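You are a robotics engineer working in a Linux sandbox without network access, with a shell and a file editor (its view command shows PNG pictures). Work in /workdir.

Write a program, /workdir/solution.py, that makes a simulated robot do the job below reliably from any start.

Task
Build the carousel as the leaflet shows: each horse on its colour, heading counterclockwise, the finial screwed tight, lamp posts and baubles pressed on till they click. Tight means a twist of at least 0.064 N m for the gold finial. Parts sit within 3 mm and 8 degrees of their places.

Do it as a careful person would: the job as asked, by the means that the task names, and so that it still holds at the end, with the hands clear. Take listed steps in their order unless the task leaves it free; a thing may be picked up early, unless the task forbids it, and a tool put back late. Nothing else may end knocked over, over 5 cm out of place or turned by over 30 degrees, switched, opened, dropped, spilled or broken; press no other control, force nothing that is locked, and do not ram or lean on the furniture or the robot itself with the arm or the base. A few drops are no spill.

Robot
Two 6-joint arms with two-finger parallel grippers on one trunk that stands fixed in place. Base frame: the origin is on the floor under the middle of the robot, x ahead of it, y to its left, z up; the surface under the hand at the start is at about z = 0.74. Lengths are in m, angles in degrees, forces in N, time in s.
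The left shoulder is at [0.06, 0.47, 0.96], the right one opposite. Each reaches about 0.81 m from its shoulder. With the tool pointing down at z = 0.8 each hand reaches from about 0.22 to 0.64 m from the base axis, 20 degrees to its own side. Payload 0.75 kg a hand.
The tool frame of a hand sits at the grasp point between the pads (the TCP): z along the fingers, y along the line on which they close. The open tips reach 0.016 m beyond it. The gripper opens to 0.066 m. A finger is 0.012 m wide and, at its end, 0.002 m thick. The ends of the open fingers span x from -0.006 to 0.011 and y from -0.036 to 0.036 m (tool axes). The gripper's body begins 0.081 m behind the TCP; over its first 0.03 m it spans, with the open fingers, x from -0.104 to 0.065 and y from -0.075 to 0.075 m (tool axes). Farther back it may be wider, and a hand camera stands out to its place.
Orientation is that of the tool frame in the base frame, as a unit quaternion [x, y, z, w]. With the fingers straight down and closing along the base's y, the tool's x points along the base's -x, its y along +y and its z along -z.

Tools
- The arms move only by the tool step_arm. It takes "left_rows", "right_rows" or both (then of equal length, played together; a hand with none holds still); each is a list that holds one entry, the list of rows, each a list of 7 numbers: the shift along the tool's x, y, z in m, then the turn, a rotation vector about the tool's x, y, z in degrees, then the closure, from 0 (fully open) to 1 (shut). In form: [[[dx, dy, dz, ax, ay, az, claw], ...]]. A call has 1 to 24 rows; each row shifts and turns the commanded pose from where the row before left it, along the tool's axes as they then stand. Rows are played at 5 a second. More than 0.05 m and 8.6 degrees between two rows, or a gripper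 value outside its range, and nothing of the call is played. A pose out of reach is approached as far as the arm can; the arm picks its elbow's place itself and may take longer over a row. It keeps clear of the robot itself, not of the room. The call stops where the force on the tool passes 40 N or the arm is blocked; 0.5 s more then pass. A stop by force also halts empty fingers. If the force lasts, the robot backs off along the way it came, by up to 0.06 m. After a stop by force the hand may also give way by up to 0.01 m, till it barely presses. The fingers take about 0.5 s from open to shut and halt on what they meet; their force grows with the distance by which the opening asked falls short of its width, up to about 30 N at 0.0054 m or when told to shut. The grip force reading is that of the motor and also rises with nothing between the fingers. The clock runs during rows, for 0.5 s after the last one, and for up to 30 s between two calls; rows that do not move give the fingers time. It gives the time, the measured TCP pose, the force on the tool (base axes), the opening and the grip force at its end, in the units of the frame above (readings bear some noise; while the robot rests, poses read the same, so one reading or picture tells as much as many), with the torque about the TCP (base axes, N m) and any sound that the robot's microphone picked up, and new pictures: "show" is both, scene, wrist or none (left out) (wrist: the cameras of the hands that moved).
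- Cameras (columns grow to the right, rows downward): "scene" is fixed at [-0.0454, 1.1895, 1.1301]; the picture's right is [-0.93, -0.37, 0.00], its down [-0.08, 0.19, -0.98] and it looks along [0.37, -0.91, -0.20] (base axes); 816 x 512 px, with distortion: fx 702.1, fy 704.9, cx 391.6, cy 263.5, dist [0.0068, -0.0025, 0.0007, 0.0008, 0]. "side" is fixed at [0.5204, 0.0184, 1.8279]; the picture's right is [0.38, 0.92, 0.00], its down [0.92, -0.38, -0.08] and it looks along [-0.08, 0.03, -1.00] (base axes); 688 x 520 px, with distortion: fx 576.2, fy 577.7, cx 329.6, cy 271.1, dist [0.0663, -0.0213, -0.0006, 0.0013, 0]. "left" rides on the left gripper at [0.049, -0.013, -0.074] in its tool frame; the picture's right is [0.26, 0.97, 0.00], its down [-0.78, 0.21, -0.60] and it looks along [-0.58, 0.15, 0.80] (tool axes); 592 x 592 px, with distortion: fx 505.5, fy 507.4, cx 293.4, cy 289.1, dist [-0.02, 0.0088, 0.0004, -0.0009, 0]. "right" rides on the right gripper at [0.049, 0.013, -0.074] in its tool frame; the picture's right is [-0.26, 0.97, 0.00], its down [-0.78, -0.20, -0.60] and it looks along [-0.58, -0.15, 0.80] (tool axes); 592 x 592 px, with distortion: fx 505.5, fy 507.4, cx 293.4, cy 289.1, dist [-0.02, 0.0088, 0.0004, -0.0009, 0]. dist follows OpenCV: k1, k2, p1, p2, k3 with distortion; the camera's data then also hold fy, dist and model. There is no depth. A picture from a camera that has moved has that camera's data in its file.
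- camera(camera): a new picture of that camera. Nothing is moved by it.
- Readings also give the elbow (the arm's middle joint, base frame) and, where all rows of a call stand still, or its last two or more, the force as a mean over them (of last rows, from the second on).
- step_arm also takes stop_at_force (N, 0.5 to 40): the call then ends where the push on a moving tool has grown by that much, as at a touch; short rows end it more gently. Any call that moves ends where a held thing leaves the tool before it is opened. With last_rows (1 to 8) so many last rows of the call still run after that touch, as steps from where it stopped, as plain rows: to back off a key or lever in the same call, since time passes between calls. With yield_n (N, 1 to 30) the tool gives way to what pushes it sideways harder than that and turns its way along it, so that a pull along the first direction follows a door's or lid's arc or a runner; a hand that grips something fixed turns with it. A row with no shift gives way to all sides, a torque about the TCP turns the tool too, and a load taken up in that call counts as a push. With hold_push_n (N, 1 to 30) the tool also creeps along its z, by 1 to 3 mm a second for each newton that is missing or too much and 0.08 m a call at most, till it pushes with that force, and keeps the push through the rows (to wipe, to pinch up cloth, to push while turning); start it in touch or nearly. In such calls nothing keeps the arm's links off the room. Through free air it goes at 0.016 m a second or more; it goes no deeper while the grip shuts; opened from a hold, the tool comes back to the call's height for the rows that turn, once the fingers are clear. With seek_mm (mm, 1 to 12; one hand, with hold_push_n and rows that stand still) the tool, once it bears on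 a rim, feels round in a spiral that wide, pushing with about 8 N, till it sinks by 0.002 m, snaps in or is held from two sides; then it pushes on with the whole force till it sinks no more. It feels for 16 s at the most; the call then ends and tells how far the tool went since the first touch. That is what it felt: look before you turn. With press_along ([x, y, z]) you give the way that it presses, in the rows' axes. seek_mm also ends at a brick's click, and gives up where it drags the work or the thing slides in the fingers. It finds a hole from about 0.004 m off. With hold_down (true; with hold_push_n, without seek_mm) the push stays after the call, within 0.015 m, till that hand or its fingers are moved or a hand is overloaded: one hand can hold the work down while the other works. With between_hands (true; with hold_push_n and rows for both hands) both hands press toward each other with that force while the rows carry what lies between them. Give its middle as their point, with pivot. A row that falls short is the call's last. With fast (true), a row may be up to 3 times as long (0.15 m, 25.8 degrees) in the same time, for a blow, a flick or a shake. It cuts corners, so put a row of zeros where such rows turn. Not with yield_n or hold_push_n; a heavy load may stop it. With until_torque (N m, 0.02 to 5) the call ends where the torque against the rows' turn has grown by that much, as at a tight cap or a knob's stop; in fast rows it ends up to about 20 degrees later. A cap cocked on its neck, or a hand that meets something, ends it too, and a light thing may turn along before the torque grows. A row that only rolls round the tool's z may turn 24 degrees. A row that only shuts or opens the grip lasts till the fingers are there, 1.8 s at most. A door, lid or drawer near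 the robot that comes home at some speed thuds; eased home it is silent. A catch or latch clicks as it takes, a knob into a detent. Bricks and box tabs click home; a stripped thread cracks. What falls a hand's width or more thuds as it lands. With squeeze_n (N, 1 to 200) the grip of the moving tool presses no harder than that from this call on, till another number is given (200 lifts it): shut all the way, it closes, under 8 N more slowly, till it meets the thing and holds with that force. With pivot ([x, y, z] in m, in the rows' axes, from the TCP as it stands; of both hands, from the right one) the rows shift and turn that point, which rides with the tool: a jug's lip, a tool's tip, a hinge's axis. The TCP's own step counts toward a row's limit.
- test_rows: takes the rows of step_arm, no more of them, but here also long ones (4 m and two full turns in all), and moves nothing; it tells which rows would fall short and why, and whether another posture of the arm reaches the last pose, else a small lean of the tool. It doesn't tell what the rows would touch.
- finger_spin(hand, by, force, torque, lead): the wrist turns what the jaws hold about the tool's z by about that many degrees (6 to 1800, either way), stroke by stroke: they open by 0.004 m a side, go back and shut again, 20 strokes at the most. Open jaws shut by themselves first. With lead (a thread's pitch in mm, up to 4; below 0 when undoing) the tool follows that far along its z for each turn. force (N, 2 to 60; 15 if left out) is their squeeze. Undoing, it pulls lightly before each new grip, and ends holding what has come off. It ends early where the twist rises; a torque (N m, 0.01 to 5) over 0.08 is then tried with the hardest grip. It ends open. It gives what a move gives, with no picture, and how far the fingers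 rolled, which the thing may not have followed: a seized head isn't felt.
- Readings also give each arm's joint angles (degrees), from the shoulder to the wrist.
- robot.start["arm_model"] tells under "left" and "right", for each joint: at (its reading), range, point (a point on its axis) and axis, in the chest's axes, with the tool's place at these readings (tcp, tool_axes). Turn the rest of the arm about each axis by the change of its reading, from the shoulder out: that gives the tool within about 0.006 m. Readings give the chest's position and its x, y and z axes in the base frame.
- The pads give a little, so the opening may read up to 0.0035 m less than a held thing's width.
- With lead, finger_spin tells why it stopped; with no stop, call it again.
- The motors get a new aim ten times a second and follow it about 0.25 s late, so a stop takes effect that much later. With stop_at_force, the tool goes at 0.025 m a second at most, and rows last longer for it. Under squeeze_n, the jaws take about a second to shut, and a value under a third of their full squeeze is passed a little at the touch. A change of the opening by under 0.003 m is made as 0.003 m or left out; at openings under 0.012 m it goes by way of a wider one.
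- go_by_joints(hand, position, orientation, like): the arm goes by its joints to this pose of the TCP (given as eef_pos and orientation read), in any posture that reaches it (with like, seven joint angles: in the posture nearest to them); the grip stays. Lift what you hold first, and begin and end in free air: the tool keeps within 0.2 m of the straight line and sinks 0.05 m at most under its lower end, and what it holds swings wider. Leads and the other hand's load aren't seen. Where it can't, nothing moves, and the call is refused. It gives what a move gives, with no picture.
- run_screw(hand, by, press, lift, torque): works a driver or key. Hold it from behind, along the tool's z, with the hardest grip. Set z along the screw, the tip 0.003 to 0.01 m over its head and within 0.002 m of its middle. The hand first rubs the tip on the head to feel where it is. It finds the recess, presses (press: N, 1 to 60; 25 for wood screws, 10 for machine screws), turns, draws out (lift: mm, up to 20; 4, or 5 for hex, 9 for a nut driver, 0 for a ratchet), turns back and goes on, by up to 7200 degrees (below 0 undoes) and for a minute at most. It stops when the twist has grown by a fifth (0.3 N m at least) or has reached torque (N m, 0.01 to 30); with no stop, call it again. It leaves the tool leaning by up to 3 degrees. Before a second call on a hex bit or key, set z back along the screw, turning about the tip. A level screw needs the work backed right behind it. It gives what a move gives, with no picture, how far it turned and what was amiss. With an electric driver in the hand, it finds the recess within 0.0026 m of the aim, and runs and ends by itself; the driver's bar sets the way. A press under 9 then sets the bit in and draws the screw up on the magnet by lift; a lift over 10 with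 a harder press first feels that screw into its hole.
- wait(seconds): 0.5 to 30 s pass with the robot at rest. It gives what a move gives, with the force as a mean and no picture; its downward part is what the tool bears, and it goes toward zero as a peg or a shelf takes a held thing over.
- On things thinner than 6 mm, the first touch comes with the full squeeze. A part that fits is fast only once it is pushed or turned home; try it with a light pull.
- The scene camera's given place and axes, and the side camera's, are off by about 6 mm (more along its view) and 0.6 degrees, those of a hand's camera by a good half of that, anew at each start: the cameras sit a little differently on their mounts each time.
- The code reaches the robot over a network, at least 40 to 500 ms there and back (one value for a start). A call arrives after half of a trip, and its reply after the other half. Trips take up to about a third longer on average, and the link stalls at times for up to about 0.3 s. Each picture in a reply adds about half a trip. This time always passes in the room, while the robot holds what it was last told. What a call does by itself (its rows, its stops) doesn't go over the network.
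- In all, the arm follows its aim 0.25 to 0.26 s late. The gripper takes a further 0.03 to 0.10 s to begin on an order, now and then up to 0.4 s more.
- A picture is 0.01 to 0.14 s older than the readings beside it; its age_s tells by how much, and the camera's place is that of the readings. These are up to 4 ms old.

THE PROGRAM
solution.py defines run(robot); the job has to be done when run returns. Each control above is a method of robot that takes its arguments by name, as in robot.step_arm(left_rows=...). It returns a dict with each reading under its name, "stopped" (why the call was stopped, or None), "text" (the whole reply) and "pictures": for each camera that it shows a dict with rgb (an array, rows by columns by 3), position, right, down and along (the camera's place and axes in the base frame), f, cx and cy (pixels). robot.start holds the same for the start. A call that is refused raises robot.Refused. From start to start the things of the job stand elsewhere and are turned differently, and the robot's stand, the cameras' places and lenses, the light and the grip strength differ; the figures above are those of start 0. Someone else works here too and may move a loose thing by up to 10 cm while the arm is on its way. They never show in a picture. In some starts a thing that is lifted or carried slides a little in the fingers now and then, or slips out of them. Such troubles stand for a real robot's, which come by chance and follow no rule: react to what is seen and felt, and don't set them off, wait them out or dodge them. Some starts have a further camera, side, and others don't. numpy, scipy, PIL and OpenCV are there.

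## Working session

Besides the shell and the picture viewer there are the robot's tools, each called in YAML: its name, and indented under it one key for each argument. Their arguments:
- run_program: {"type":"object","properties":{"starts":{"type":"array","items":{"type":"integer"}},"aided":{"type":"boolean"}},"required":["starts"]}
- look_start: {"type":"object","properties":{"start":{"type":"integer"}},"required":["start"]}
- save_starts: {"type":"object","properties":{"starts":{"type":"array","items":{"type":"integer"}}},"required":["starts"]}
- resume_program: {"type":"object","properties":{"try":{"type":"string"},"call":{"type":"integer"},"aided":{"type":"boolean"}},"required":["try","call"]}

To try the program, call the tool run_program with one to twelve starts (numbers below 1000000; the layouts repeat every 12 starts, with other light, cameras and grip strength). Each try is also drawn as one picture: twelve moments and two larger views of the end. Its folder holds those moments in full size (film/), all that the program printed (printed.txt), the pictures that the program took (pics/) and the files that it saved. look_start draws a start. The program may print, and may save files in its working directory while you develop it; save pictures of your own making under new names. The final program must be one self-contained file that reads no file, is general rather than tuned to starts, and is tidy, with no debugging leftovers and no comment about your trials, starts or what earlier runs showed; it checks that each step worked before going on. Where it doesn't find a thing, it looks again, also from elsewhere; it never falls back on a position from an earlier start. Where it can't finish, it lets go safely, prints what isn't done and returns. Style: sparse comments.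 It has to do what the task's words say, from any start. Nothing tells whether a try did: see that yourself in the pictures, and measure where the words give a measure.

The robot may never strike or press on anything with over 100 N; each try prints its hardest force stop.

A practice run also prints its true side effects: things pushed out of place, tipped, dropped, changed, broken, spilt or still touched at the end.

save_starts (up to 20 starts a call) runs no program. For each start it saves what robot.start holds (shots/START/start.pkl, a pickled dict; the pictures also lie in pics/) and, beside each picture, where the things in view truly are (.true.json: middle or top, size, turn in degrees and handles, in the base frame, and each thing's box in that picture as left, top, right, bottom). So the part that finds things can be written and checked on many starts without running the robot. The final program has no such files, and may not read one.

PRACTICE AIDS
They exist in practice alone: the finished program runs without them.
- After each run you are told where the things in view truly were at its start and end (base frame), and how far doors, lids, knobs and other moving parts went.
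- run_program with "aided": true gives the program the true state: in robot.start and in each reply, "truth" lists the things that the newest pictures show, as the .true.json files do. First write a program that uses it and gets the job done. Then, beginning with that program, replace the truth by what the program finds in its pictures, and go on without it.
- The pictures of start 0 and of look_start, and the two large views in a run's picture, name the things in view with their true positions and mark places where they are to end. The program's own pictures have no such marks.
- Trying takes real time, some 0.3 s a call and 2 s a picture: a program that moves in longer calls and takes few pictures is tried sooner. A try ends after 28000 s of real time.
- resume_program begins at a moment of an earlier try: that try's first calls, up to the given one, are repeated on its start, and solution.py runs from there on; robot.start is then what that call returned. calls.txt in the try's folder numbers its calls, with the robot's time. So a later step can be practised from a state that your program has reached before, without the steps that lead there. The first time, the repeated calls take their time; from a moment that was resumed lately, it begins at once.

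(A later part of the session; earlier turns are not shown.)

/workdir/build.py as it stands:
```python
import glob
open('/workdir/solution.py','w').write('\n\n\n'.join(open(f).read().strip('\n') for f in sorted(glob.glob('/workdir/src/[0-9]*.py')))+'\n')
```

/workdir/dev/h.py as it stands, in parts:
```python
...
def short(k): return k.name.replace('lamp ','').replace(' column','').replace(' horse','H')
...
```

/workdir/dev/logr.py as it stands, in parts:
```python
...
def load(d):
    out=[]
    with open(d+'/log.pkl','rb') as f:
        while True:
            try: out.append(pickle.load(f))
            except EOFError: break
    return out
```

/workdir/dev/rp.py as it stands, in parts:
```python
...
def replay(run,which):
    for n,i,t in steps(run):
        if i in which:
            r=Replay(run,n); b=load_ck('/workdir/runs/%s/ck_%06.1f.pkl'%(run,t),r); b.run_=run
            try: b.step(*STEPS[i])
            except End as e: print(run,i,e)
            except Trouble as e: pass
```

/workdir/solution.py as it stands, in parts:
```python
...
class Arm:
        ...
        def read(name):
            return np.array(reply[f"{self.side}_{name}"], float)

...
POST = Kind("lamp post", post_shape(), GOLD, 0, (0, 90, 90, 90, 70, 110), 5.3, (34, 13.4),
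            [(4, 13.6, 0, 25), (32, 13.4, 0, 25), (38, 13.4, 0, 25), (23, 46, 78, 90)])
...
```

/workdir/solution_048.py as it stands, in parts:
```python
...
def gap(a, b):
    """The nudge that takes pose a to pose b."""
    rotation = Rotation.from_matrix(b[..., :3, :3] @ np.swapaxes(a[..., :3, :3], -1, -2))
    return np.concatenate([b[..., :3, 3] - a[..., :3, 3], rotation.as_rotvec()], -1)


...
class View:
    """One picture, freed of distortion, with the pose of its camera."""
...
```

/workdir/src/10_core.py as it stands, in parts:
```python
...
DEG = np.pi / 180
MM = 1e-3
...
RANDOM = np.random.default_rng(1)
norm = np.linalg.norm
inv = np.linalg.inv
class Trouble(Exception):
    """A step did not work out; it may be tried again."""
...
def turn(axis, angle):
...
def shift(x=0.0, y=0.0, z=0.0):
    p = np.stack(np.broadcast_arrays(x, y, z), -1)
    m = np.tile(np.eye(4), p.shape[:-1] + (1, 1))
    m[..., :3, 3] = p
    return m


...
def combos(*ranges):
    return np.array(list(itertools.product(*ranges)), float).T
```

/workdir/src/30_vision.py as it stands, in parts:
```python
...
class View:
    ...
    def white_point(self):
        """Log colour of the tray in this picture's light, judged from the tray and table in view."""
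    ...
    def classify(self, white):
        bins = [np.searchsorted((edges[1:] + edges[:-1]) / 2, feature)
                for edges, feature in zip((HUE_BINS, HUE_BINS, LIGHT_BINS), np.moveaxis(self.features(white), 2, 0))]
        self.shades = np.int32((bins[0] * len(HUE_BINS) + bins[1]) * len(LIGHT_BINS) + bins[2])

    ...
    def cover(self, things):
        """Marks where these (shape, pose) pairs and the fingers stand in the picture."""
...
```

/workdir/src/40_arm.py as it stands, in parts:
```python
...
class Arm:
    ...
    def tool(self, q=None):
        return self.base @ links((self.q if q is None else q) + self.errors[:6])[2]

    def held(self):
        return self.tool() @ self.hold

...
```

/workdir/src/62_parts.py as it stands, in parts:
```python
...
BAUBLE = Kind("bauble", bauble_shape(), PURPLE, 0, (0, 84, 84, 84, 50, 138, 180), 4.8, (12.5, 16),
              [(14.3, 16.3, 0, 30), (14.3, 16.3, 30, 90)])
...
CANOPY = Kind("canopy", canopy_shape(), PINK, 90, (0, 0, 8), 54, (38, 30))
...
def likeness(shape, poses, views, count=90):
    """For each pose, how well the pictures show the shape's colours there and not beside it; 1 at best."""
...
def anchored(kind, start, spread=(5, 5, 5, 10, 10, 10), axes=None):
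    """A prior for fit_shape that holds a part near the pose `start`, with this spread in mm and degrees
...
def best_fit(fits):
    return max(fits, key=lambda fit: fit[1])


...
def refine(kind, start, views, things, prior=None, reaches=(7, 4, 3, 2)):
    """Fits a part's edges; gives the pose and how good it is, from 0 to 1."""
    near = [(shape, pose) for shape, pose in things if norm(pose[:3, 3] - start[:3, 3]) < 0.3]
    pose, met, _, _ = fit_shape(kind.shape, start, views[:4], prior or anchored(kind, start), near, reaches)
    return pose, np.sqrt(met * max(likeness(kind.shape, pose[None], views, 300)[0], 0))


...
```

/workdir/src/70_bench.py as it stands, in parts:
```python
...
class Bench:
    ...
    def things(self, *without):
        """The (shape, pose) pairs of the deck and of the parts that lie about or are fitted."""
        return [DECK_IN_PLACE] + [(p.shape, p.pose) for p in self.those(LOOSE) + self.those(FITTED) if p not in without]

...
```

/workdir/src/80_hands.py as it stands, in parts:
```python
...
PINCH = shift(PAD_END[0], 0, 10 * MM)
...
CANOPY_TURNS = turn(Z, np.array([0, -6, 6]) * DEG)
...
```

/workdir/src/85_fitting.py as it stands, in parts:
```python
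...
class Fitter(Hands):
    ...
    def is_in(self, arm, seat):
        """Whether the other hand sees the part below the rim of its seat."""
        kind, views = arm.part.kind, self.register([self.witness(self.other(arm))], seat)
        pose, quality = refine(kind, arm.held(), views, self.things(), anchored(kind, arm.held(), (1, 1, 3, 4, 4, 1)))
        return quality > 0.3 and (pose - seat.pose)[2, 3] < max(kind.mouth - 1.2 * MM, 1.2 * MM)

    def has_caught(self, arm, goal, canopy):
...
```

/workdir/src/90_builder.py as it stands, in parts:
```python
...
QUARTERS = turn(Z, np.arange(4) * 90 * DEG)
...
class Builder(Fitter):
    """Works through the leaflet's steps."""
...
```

View /workdir/v/m.png

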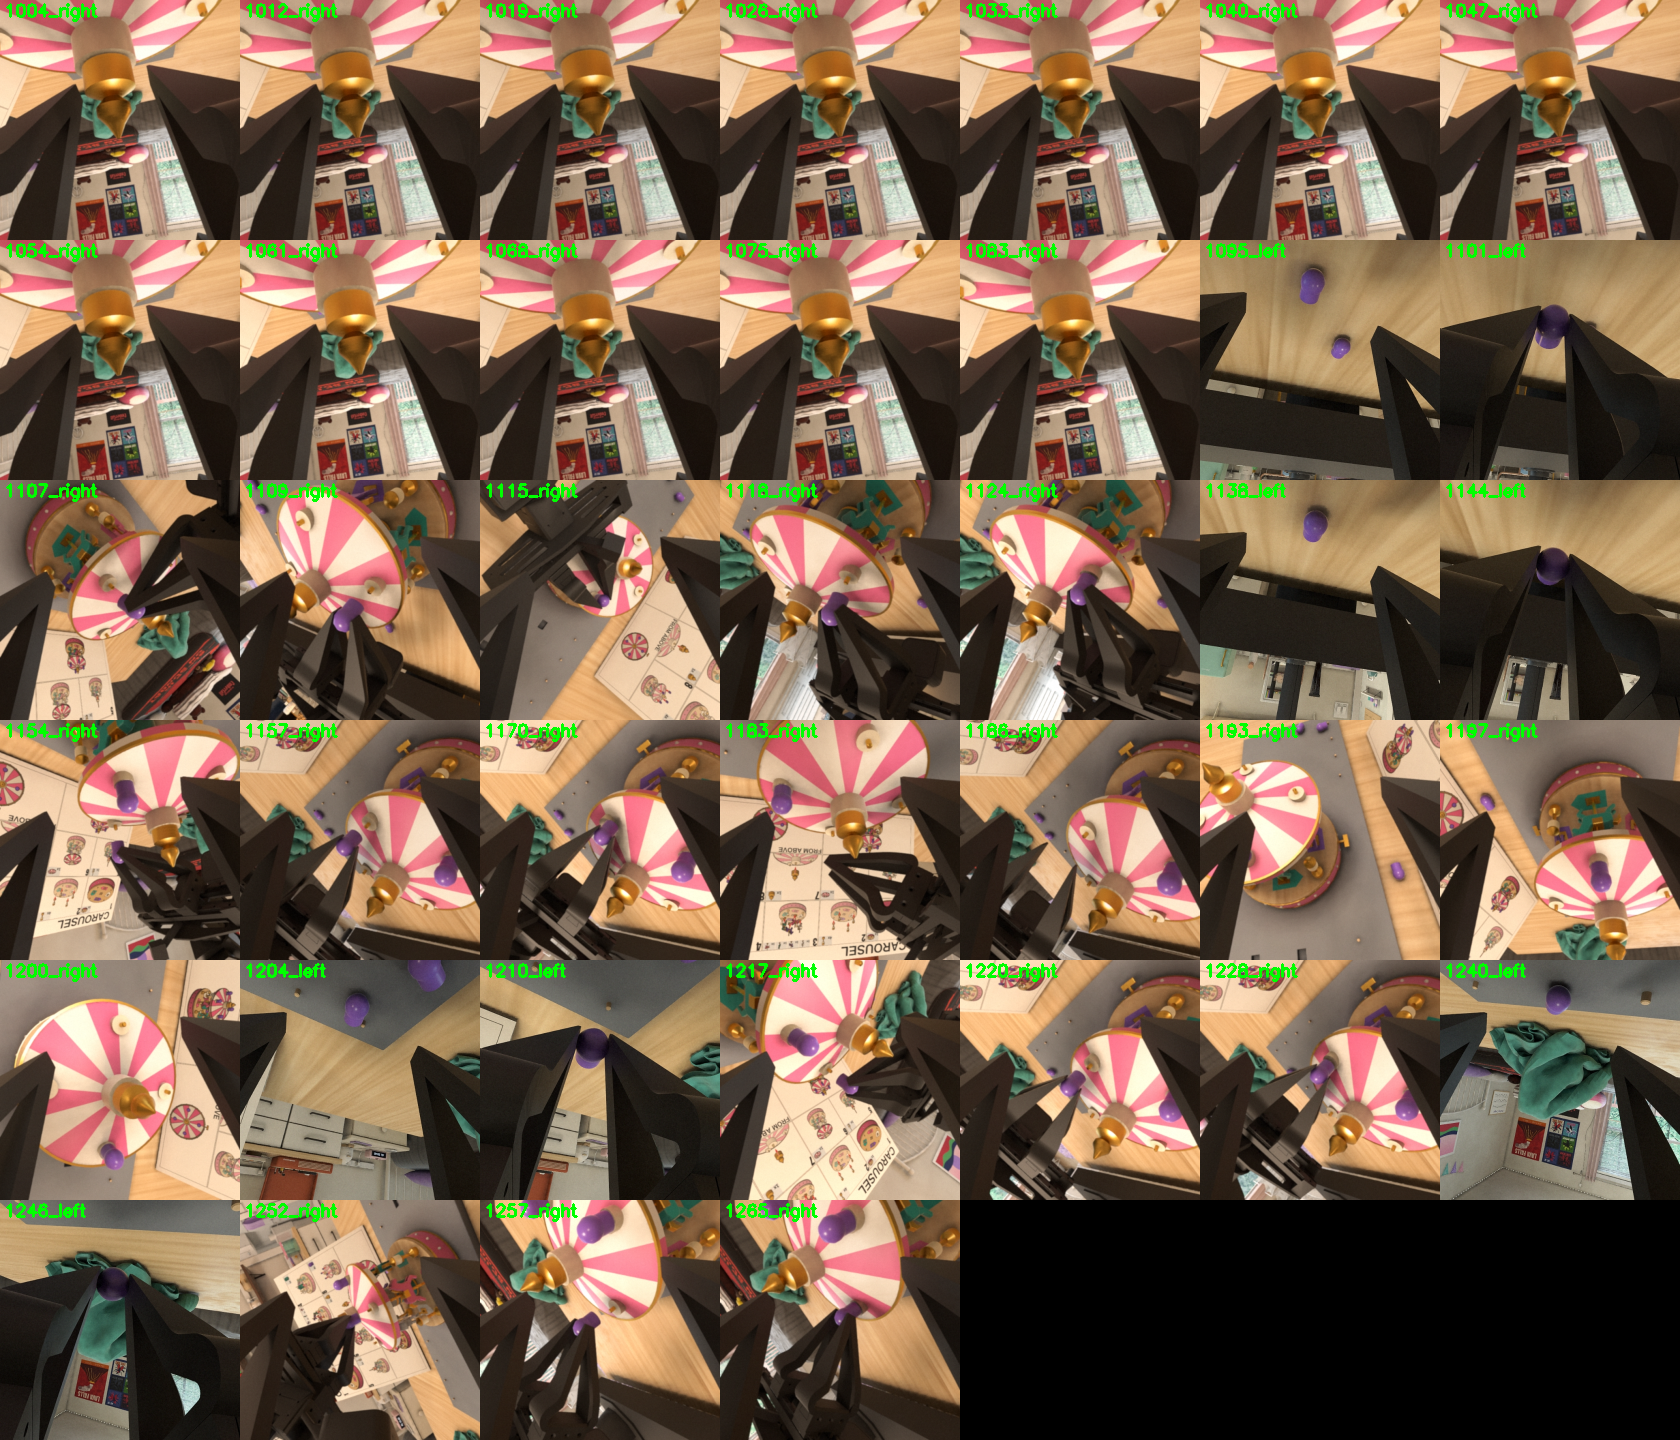

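```bash
cd /workdir; rm -f v/m.png; python3 - <<'E'
import cv2,numpy as np
r='/workdir/runs/048_start268/pics/'
def c(n,x,y,h=70):
    im=cv2.imread(r+n+'.png'); im=cv2.resize(im[y-h:y+h,x-h:x+h],(420,420),interpolation=cv2.INTER_CUBIC); cv2.putText(im,n,(4,16),0,.55,(0,255,0),2); return im
k=592/240
a=[c('1144_left',int(110*k),int(88*k)),c('1154_right',int(118*k),int(130*k)),c('1157_right',int(118*k),int(112*k)),c('1170_right',int(125*k),int(110*k))]
b=[c('1210_left',int(110*k),int(88*k)),c('1217_right',int(127*k),int(122*k)),c('1220_right',int(120*k),int(114*k)),c('1228_right',int(125*k),int(112*k))]
cv2.imwrite('/workdir/v/m.png',np.vstack([np.hstack(a),np.hstack(b)]))
E
awk '$1>=1070 && $1<=1125' runs/048_start268/calls.txt | tr '\n' ';'; grep -n "BAUBLE\b" src/20_shapes.py src/62_parts.py | head; grep -n -A14 "def bauble\|def canopy" src/20_shapes.py
```

```text
1070 1822.2 s step_arm;1071 1824.5 s step_arm;1072 1826.8 s step_arm;1073 1829.1 s step_arm;1074 1830.2 s step_arm;1075 1832.5 s step_arm;1076 1833.6 s step_arm;1077 1835.8 s step_arm;1078 1838.1 s step_arm;1079 1839.2 s step_arm;1080 1841.5 s step_arm;1081 1843.8 s step_arm;1082 1844.7 s step_arm;1083 1845.9 s step_arm;1084 1847.0 s step_arm;1085 1849.5 s go_by_joints;1086 1850.6 s step_arm;1087 1851.7 s step_arm;1088 1852.8 s step_arm;1089 1853.9 s step_arm;1090 1855.0 s step_arm;1091 1856.0 s step_arm;1092 1857.5 s step_arm;1093 1859.0 s step_arm;1094 1861.1 s go_by_joints;1095 1862.0 s step_arm;1096 1864.9 s go_by_joints;1097 1865.9 s go_by_joints;1098 1866.8 s step_arm;1099 1868.3 s step_arm;1100 1869.2 s step_arm;1101 1871.7 s go_by_joints;1102 1872.6 s step_arm;1103 1875.2 s go_by_joints;1104 1877.6 s go_by_joints;1105 1878.5 s step_arm;1106 1880.9 s go_by_joints;1107 1882.5 s go_by_joints;1108 1883.3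 s step_arm;1109 1885.7 s go_by_joints;1110 1887.4 s go_by_joints;1111 1888.3 s step_arm;1112 1893.1 s go_by_joints;1113 1894.4 s step_arm;1114 1896.5 s go_by_joints;1115 1897.4 s step_arm;1116 1899.0 s step_arm;1117 1901.3 s step_arm;1118 1903.6 s step_arm;1119 1905.5 s step_arm;1120 1906.8 s step_arm;1121 1907.7 s step_arm;1122 1909.8 s go_by_joints;1123 1911.5 s go_by_joints;1124 1912.5 s go_by_joints;1125 1913.6 s step_arm;src/62_parts.py:19:BAUBLE = Kind("bauble", bauble_shape(), PURPLE, 0, (0, 84, 84, 84, 50, 138, 180), 4.8, (12.5, 16),
src/62_parts.py:30:BULKS = {BAUBLE: shift(z=11.5 * MM), FINIAL: shift(z=6.3 * MM)}
src/62_parts.py:31:SEARCH_ORDER = [CANOPY, HORSES[0], HORSES[2], HORSES[3], LOWER, UPPER, HORSES[1], BAUBLE, FINIAL, POST]
99:def bauble_shape():
100-    return Shape(lathe([(0, 0), (2.2, 0, HOLE), (7, 0, PURPLE), (7, 9), (7.8, 11.3), (8.15, 14), (7.1, 18),
101-                        (4.7, 20.9), (0, 22.6)]), 2)
102-
103-
104-def finial_shape():
105-    return Shape(lathe([(0, 0), (11.9, 0, GOLD), (11.9, 12), (4, 16), (7.8, 20), (7.8, 24), (3.9, 29), (0.7, 35), (0, 35)]), 2)
106-
107-
108-def barrel_faces(colour):
109-    return lathe([(0, 10), (16.1, 10, colour), (17.05, 11), (17.05, 11.9), (17.2, 11.95, GOLD), (17.2, 15.05),
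110-                  (17.05, 15.1, colour), (17.05, 44.9), (17.2, 44.95, GOLD), (17.2, 48.1), (17.05, 48.15, colour),
111-                  (17.05, 49.1), (16.1, 50.1), (0, 50.1)], 32)
112-
113-
--
143:def canopy_shape():
144-    stripes = (PINK, WHITE) * 8
145-    faces = lathe([(0, 0), (72.5, 0, OTHER), (72.5, 6, *stripes), (75.1, 7.3, GOLD), (75, 8.9), (72.9, 9.4),
146-                   (15, 30, *stripes), (15, 46, WHITE), (3.35, 46), (0, 46, HOLE)], 48)
147-    for k in range(4):
148-        faces += placed(turn(Z, k * 90 * DEG) @ shift(54), lathe(
149-            [(7.9, 13), (7.9, 21.7, WHITE), (1.9, 21.7), (1.9, 26.5, GOLD), (0, 26.5)], 12))
150-    return Shape(faces, 3.5)
151-
152-
153-def deck_shape():
154-    faces = lathe([(79, -38), (77.5, -8, OTHER), (79, -8), (79, -5.8), (77.8, -5.8), (77.8, 0), (0, 0, WOOD)], 64)
155-    faces += decal(square(8.4), 0.05, HOLE)
156-    faces += prism(oblong(85, 94, -10, 10), -21.5, -18, OTHER) + prism(oblong(78, 85, -2, 2), -21.5, -18, OTHER)
157-    for k, colour in enumerate(PATCHES):
```

View /workdir/v/m.png

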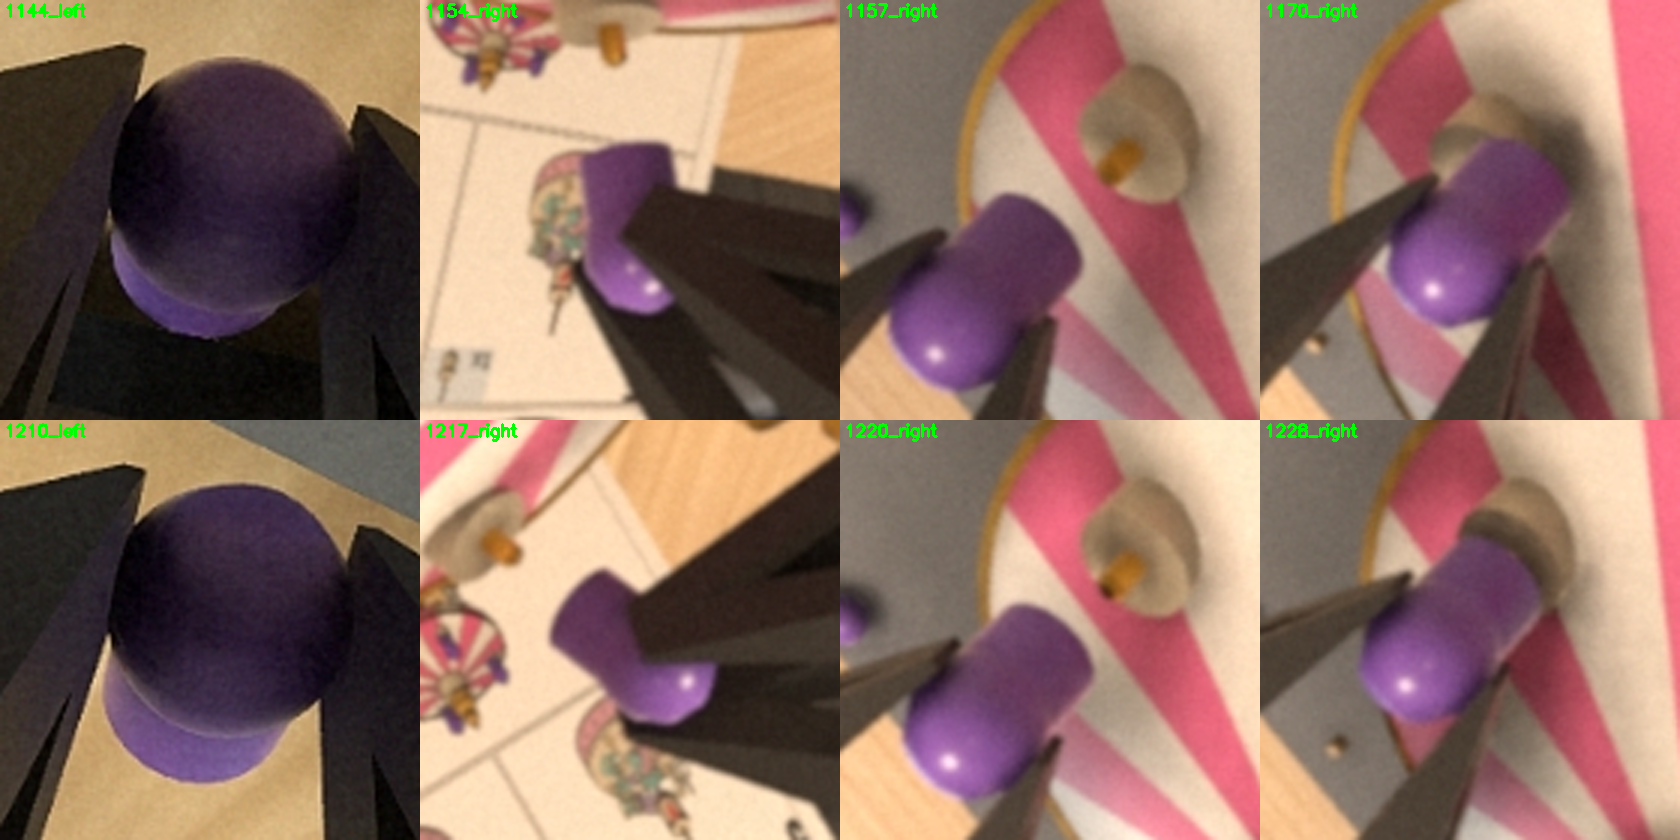

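```bash
cd /workdir; grep -l "" runs/04[3-7]*/log.pkl runs/03[789]*/log.pkl -m1 2>/dev/null | cut -d/ -f2 | cut -c1-3 | uniq -c; grep -E "TROUBLE the (lamp post|bauble|finial) (is not in its place|does not sit well|does not go in)" runs/03[1-9]*/ev.txt runs/04*/ev.txt | cut -c1-150; cd dev; cat > t163.py <<'E'
import os,sys; os.environ['SRC']=sys.argv[1]
from rp import *
import lib
_i=Builder.is_in
def f(s,arm,seat):
    kind=arm.part.kind; keep={}
    _r=s.register
    def reg(v,se): keep['v']=_r(v,se); return keep['v']
    s.register=reg; r=_i(s,arm,seat); del s.register
    views=keep['v']; h=arm.held(); out=''
    st=lib.RANDOM.bit_generator.state
    for pr in (anchored(kind,h,(1,1,3,4,4,1)),anchored(kind,h,(2,1,2,3,15,3),arm.tool()@PINCH)):
        p,q=refine(kind,h,views,s.things(),pr)
        out+=' | q %.2f z %.1f lat %.1f tilt %.1f'%(q,(p-seat.pose)[2,3]/MM,norm((p-seat.pose)[:2,3])/MM,np.arccos(p[2,2])/DEG)
    lib.RANDOM.bit_generator.state=st
    print(s.run_[-3:],short(kind),r,out,flush=True)
    if r: raise Trouble('enough')
    return r
Builder.is_in=f
for run in sys.argv[2:]:
    replay(run,(0,1,2,3,12,13,14,15))
E
(timeout 240 python3 t163.py src_bak22 045_start23{0,1,2,3,4,5} > /tmp/a.txt 2>&1 &) ; (timeout 240 python3 t163.py src_bak22 045_start2{36,37,38,39,40,41} > /tmp/b.txt 2>&1 &); grep -n -B1 -A22 "^def anchored\|^def refine" ../src/*.py | cut -d- -f3- ; grep -n -A48 "^class View" ../src/30_vision.py | cut -d- -f2-
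```

```text
     12 043
      8 044
     12 045
      4 047
     12 037
     12 038
     12 039
runs/032_start128/ev.txt:1168 t1841  TROUBLE the bauble is not in its place @ build persist step inspect
runs/032_start129/ev.txt: 876 t1572  TROUBLE the finial does not sit well in the hand @ build persist step set_in enter line_up
runs/032_start129/ev.txt: 941 t1702  TROUBLE the finial does not sit well in the hand @ build persist step set_in enter line_up
runs/033_start143/ev.txt: 771 t1666  TROUBLE the finial does not go in @ build persist step set_in enter
runs/038_start158/ev.txt: 761 t1217  TROUBLE the finial does not sit well in the hand @ build persist step set_in enter line_up
runs/044_start219/ev.txt: 363 t685 TROUBLE the finial does not sit well in the hand @ persist line_up

../src/62_parts.py:130:def anchored(kind, start, spread=(5, 5, 5, 10, 10, 10), axes=None):
    """A prior for fit_shape that holds a part near the pose `start`, with this spread in mm and degrees
    along and about the frame `axes`, or about the part's middle."""
    middle = shift(*kind.shape.middle)
    axes = shift(*(start @ middle)[:3, 3]) if axes is None else axes
    spread = np.array(spread) * np.repeat([MM, DEG], 3)

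    def prior(pose):
        lever = np.eye(6)
        lever[:3, 3:] = np.cross(axes[:3, 3] - (pose @ middle)[:3, 3], np.eye(3))
        root = np.kron(np.eye(2), axes[:3, :3].T) @ lever / spread[:, None]
        stiffness = root.T @ root
        if not kind.period:
            stiffness[3:, 3:] += 1e6 * np.outer(pose[:3, 2], pose[:3, 2])
        return stiffness, gap(pose @ middle, start @ middle)
    return prior


def best_fit(fits):
    return max(fits, key=lambda fit: fit[1])


def search(kind, views, things, wanted, area, on_deck):


../src/62_parts.py:204:def refine(kind, start, views, things, prior=None, reaches=(7, 4, 3, 2)):
    """Fits a part's edges; gives the pose and how good it is, from 0 to 1."""
    near = [(shape, pose) for shape, pose in things if norm(pose[:3, 3] - start[:3, 3]) < 0.3]
    pose, met, _, _ = fit_shape(kind.shape, start, views[:4], prior or anchored(kind, start), near, reaches)
    return pose, np.sqrt(met * max(likeness(kind.shape, pose[None], views, 300)[0], 0))


def squared(kind, pose, views, others, trust):
    """A column's pose, turned about its axis till its square ends lie on edges in the pictures.

    `trust` favours the turn that it has."""
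    key = Shape([(corners, index % OTHER) for index, (corners, _) in enumerate(key_faces(kind.colour))])
    turns = np.arange(-45, 45)[:, None] * DEG
    poses = pose @ turn(Z, turns[:, 0])
    scores = np.zeros(len(poses))
    for view in views:
        shade = cv2.GaussianBlur(np.log(np.float32(view.rgb) + 20), (0, 0), 0.7)
        for index, turned in enumerate(poses):
            points, normals, _ = view.outline(key, turned, [(BARREL, pose), *others], 1.5)
            if len(points):
                a, b = (cv2.remap(shade, np.float32(view.project(points) + k * normals)[None], None, cv2.INTER_LINEAR)[0]
                        for k in (-1, 1))
                scores[index] += (np.sqrt(norm(a - b, axis=1).clip(0, 0.4)) - 0.22).sum()
79:class View:
    """One picture, freed of distortion, with the pose of its camera."""

    def __init__(self, picture):
        self.focal = np.array([picture["f"], picture.get("fy", picture["f"])])
        self.centre = np.array([picture["cx"], picture["cy"]])
        lens = np.array([[self.focal[0], 0, self.centre[0]], [0, self.focal[1], self.centre[1]], [0, 0, 1]])
        self.rgb = cv2.undistort(picture["rgb"], lens, np.array(picture.get("dist", np.zeros(5)), float))
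        self.size = np.array(self.rgb.shape[1::-1])
        u, _, vt = np.linalg.svd(np.c_[picture["right"], picture["down"], picture["along"]])
        self.read = frame(u @ vt, picture["position"])
        self.pose = self.read
        self.shades = self.covered = None
        self.screens = []

    def project(self, points):
        local = (points - self.pose[:3, 3]) @ self.pose[:3, :3]
        return local[..., :2] / np.maximum(local[..., 2:], 1e-3) * self.focal + self.centre

    def rays(self, pixels):
        flat = (np.asarray(pixels, float) - self.centre) / self.focal
        return unit(np.concatenate([flat, np.ones(flat.shape[:-1] + (1,))], -1)) @ self.pose[:3, :3].T

    def on_level(self, pixels, z):
        rays = self.rays(pixels)
        return self.pose[:3, 3] + rays * (z - self.pose[2, 3]) / np.minimum(rays[..., 2:], -1e-3)

    def holds(self, pixels, margin=2):
        return ((pixels > margin) & (pixels < self.size - 1 - margin)).all(-1)

    def white_point(self):
        """Log colour of the tray in this picture's light, judged from the tray and table in view."""
        pixels = combos(range(8, self.size[0], 10), range(8, self.size[1], 10)).T.astype(int)
        shade = np.log(self.rgb[pixels[:, 1], pixels[:, 0]] + 6.0)
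        points = self.on_level(pixels, TRAY_Z)
        bare = (np.abs(points[:, :2] - (-0.05, 0)) < (0.24, 0.55)).all(1) & (shade.max(1) > 4.2)
        warmth = shade[:, 0] - shade[:, 2]
        tray = bare & (ground(points) == TRAY_Z) & (warmth < 0.25) & (norm(points[:, :2], axis=1) > 0.1)
        table = bare & (ground(points) == TABLE_Z) & (warmth > 0.25) & (shade[:, 0] < np.log(256))
        votes = np.r_[shade[tray], shade[table] - WOOD_TINT]
        return np.median(votes, 0) if len(votes) > 150 else None

    def features(self, white):
        shade = np.log(cv2.GaussianBlur(np.float32(self.rgb), (0, 0), 0.8) + 6) - np.float32(white)
        return np.dstack([shade[..., 0] - shade[..., 1], shade[..., 2] - shade[..., 1], shade.max(2)])

    def classify(self, white):
        bins = [np.searchsorted((edges[1:] + edges[:-1]) / 2, feature)
                for edges, feature in zip((HUE_BINS, HUE_BINS, LIGHT_BINS), np.moveaxis(self.features(white), 2, 0))]
```

```bash
cd /workdir; cat > /tmp/c268.py <<'E'
import sys,json; sys.path.insert(0,'/workdir')
from solution_048 import *
from PIL import Image
r='/workdir/runs/048_start268/pics/'
def view(n):
    d=json.load(open(r+n+'.json')); d['rgb']=np.array(Image.open(r+n+'.png').convert('RGB')); return View(d)
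a,b=view('1157_right'),view('1170_right')
print('camera moved',gap(a.read,b.read)[:3]/MM,gap(a.read,b.read)[3:]/DEG)
A,B=(v.rgb[130:592,200:592] for v in(a,b))
cv2.imwrite('/workdir/v/m.png',np.hstack([A,B,(A//2+B//2)])[...,::-1])
E
rm -f v/m.png; python3 /tmp/c268.py; sleep 100; cat /tmp/a.txt /tmp/b.txt | wc -l; cat /tmp/a.txt /tmp/b.txt | sort -k10 -n -r | head -14; pgrep -f t163 | wc -l; sed -n '/t17[89]/,/t1841/p' runs/032_start128/ev.txt | cut -c1-160 | tail -14
```

```text
camera moved [0.1 0.  0. ] [ 0.00943862 -0.01032529 -0.00061552]
97
235 bauble True  | q 0.70 z 0.7 lat 1.0 tilt 0.8 | q 0.71 z 0.7 lat 1.3 tilt 2.3
237 bauble True  | q 0.61 z 2.0 lat 0.9 tilt 2.2 | q 0.58 z 2.1 lat 1.0 tilt 3.1
231 bauble True  | q 0.73 z 1.0 lat 0.9 tilt 0.9 | q 0.74 z 1.2 lat 1.1 tilt 1.2
230 bauble True  | q 0.63 z 2.0 lat 0.9 tilt 0.5 | q 0.60 z 2.2 lat 1.1 tilt 0.6
239 bauble True  | q 0.49 z 1.0 lat 0.8 tilt 0.7 | q 0.49 z 1.0 lat 1.1 tilt 1.5
234 bauble True  | q 0.46 z 1.2 lat 0.8 tilt 0.5 | q 0.47 z 1.2 lat 0.7 tilt 0.6
230 bauble True  | q 0.54 z 2.3 lat 0.8 tilt 0.5 | q 0.53 z 2.3 lat 0.9 tilt 1.8
241 post True  | q 0.82 z 2.2 lat 0.7 tilt 0.4 | q 0.81 z 2.3 lat 0.8 tilt 0.3
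241 bauble True  | q 0.63 z 2.0 lat 0.7 tilt 0.3 | q 0.65 z 2.0 lat 0.5 tilt 1.5
239 bauble True  | q 0.56 z 2.2 lat 0.7 tilt 0.8 | q 0.57 z 2.5 lat 0.6 tilt 1.0
238 post True  | q 0.76 z 2.9 lat 0.7 tilt 0.3 | q 0.75 z 2.9 lat 0.6 tilt 0.3
236 post True  | q 0.75 z 3.2 lat 0.7 tilt 0.3 | q 0.76 z 3.2 lat 0.7 tilt 0.3
236 bauble True  | q 0.60 z 1.0 lat 0.7 tilt 0.9 | q 0.60 z 1.1 lat 1.1 tilt 1.8
234 bauble True  | q 0.73 z 2.2 lat 0.7 tilt 0.5 | q 0.72 z 2.2 lat 0.8 tilt 0.5
0
1126 t1781   feel_hold -> op14.4 [true-(-0.1,0.1,1.0) tilt179 yaw139 vs tilt0 yaw22]
1135 t1795  line_up -> az -57 lean 24 roll 0 camover [true-(1.4,-0.5,-3.0) tilt179 yaw-121 vs tilt4 yaw122]
1142 t1810  peck -> True (-1.1,-1.3,1.4)
1145 t1813  sink -> True (-0.6,-0.6,1.3)
1160 t1830  press -> clicks+0 z-floor 0.3 F[-9.  9. 26.]
1162 t1832  HEARD thud
1168 t1841  TROUBLE the bauble is not in its place @ build persist step inspect
```

View /workdir/v/m.png

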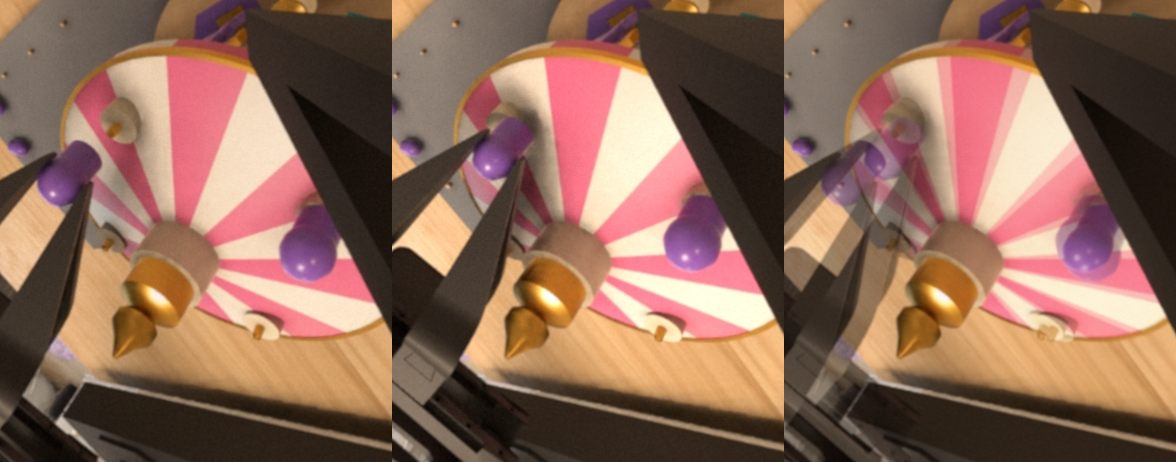

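```bash
cd /workdir; grep -n -A16 "def look(" src/40_arm.py; cat >> /tmp/c268.py <<'E'
W=shift(.525,0,.790); C=shift(z=80*MM)
def prep(v):
    v.pose=inv(W)@v.read; w=v.white_point(); return w
def run2(n0,n1):
    a,b=view(n0),view(n1); ref=view('1193_right'); w0=prep(ref)
    for v in(a,b):
        w=prep(v); v.classify(w if w is not None else w0); v.cover([])
    x,y,yaw=combos(range(-40,41,3),range(-40,41,3),range(-12,13,4))
    P=shift(x*MM,y*MM)@C@turn(Z,yaw*DEG); g=P[np.argsort(-likeness(CANOPY.shape,P,[a],300))[:4]]
    p,q=best_fit(refine(CANOPY,s,[a],[],anchored(CANOPY,s,(20,20,20,5,5,10)),(20,14,10,7,4,3,2,2)) for s in g)
    fix=C@inv(p); a.pose=fix@a.pose; b.pose=fix@b.pose
    p2,q2=best_fit(refine(CANOPY,s,[b],[],anchored(CANOPY,s,(1,1,.3,1,1,5)),(10,6,4,3,2,2)) for s in C@CANOPY_TURNS)
    print(n1,'canopy q %.2f %.2f'%(q,q2),'moved',np.round(gap(C,p2)[:3]/MM,1),np.round(gap(C,p2)[3:]/DEG,1))
    off=QUARTERS[0]@shift(54*MM,0,21.7*MM)
    for dx,dy in((0,0),(1,0),(-1,0),(0,1),(0,-1)):
        h=shift(dx*MM,dy*MM,1.5*MM)@C@off
        pb,qb=refine(BAUBLE,h,[b],[(CANOPY.shape,p2)],anchored(BAUBLE,h,(1,1,3,4,4,1)))
        m=(pb-p2@off)[:3,3]/MM; print('  q %.2f'%qb,np.round(m,1),'lat %.1f'%norm(m[:2]))
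run2('1157_right','1170_right'); run2('1220_right','1228_right')
E
python3 /tmp/c268.py
```

```text
300:    def look(self):
301-        self.rest(show="wrist")
302-        view = View(self.reply["pictures"][self.side])
303-        view.arm, view.q, view.opening = self, self.q, self.opening
304-        self.locate(view)
305-        white = view.white_point()
306-        if white is not None and self.part is None:
307-            self.whites.append(white)
308-        view.classify(np.median(self.whites or [(4.9, 4.85, 4.8)], 0))
309-        return view
camera moved [0.1 0.  0. ] [ 0.00943862 -0.01032529 -0.00061552]
1170_right canopy q 0.40 0.34 moved [-0.3 -0.1  0. ] [-0.2  0.2  4.9]
  q 0.61 [ 0.5 -4.8  0.7] lat 4.8
  q 0.61 [ 0.6 -5.   0.7] lat 5.1
  q 0.63 [ 0.4 -4.5  0.6] lat 4.5
  q 0.62 [ 0.3 -3.8  0.3] lat 3.8
  q 0.64 [ 0.8 -5.6  1.3] lat 5.7
1228_right canopy q 0.44 0.46 moved [ 2.4 -0.3  0.9] [-0.6  1.6 -0.4]
  q 0.73 [-0.7  0.4  3.4] lat 0.8
  q 0.74 [-0.7  0.3  3.5] lat 0.7
  q 0.22 [-3.3  0.6  1.8] lat 3.3
  q 0.71 [-0.9  1.4  2.8] lat 1.7
  q 0.75 [-0.6 -0.3  3.9] lat 0.6
```

```bash
cd /workdir; python3 - <<'E'
f='/workdir/src/85_fitting.py'; s=open(f).read()
a='''        """Whether the other hand sees the part below the rim of its seat."""'''
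b='''        """Whether the other hand sees the part below the rim of its seat, and not beside its peg."""'''
assert s.count(a)==1; s=s.replace(a,b)
a='''        return quality > 0.3 and (pose - seat.pose)[2, 3] < max(kind.mouth - 1.2 * MM, 1.2 * MM)
'''
b='''        miss = (pose - seat.pose)[:3, 3]
        beside = kind in (POST, BAUBLE) and norm(miss[:2]) > 2.5 * MM
        return quality > 0.3 and miss[2] < max(kind.mouth - 1.2 * MM, 1.2 * MM) and not beside
'''
assert s.count(a)==1; open(f,'w').write(s.replace(a,b))
E
cp -r src src_bak24; python3 build.py; diff solution_048.py solution.py; cp solution.py solution_049.py; python3 -c "import solution"; (cd dev; sed 's/(0,1,2,3,12,13,14,15)/(0,12)/' t163.py > t164.py; timeout 60 python3 t164.py src_bak24 045_start235)
```

```text
2220c2220
<         """Whether the other hand sees the part below the rim of its seat."""
---
>         """Whether the other hand sees the part below the rim of its seat, and not beside its peg."""
2223c2223,2225
<         return quality > 0.3 and (pose - seat.pose)[2, 3] < max(kind.mouth - 1.2 * MM, 1.2 * MM)
---
>         miss = (pose - seat.pose)[:3, 3]
>         beside = kind in (POST, BAUBLE) and norm(miss[:2]) > 2.5 * MM
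>         return quality > 0.3 and miss[2] < max(kind.mouth - 1.2 * MM, 1.2 * MM) and not beside
235 post True  | q 0.69 z 1.9 lat 0.1 tilt 0.2 | q 0.70 z 2.0 lat 0.2 tilt 0.3
235 bauble True  | q 0.69 z 2.1 lat 0.5 tilt 0.7 | q 0.70 z 2.1 lat 0.5 tilt 0.6
```

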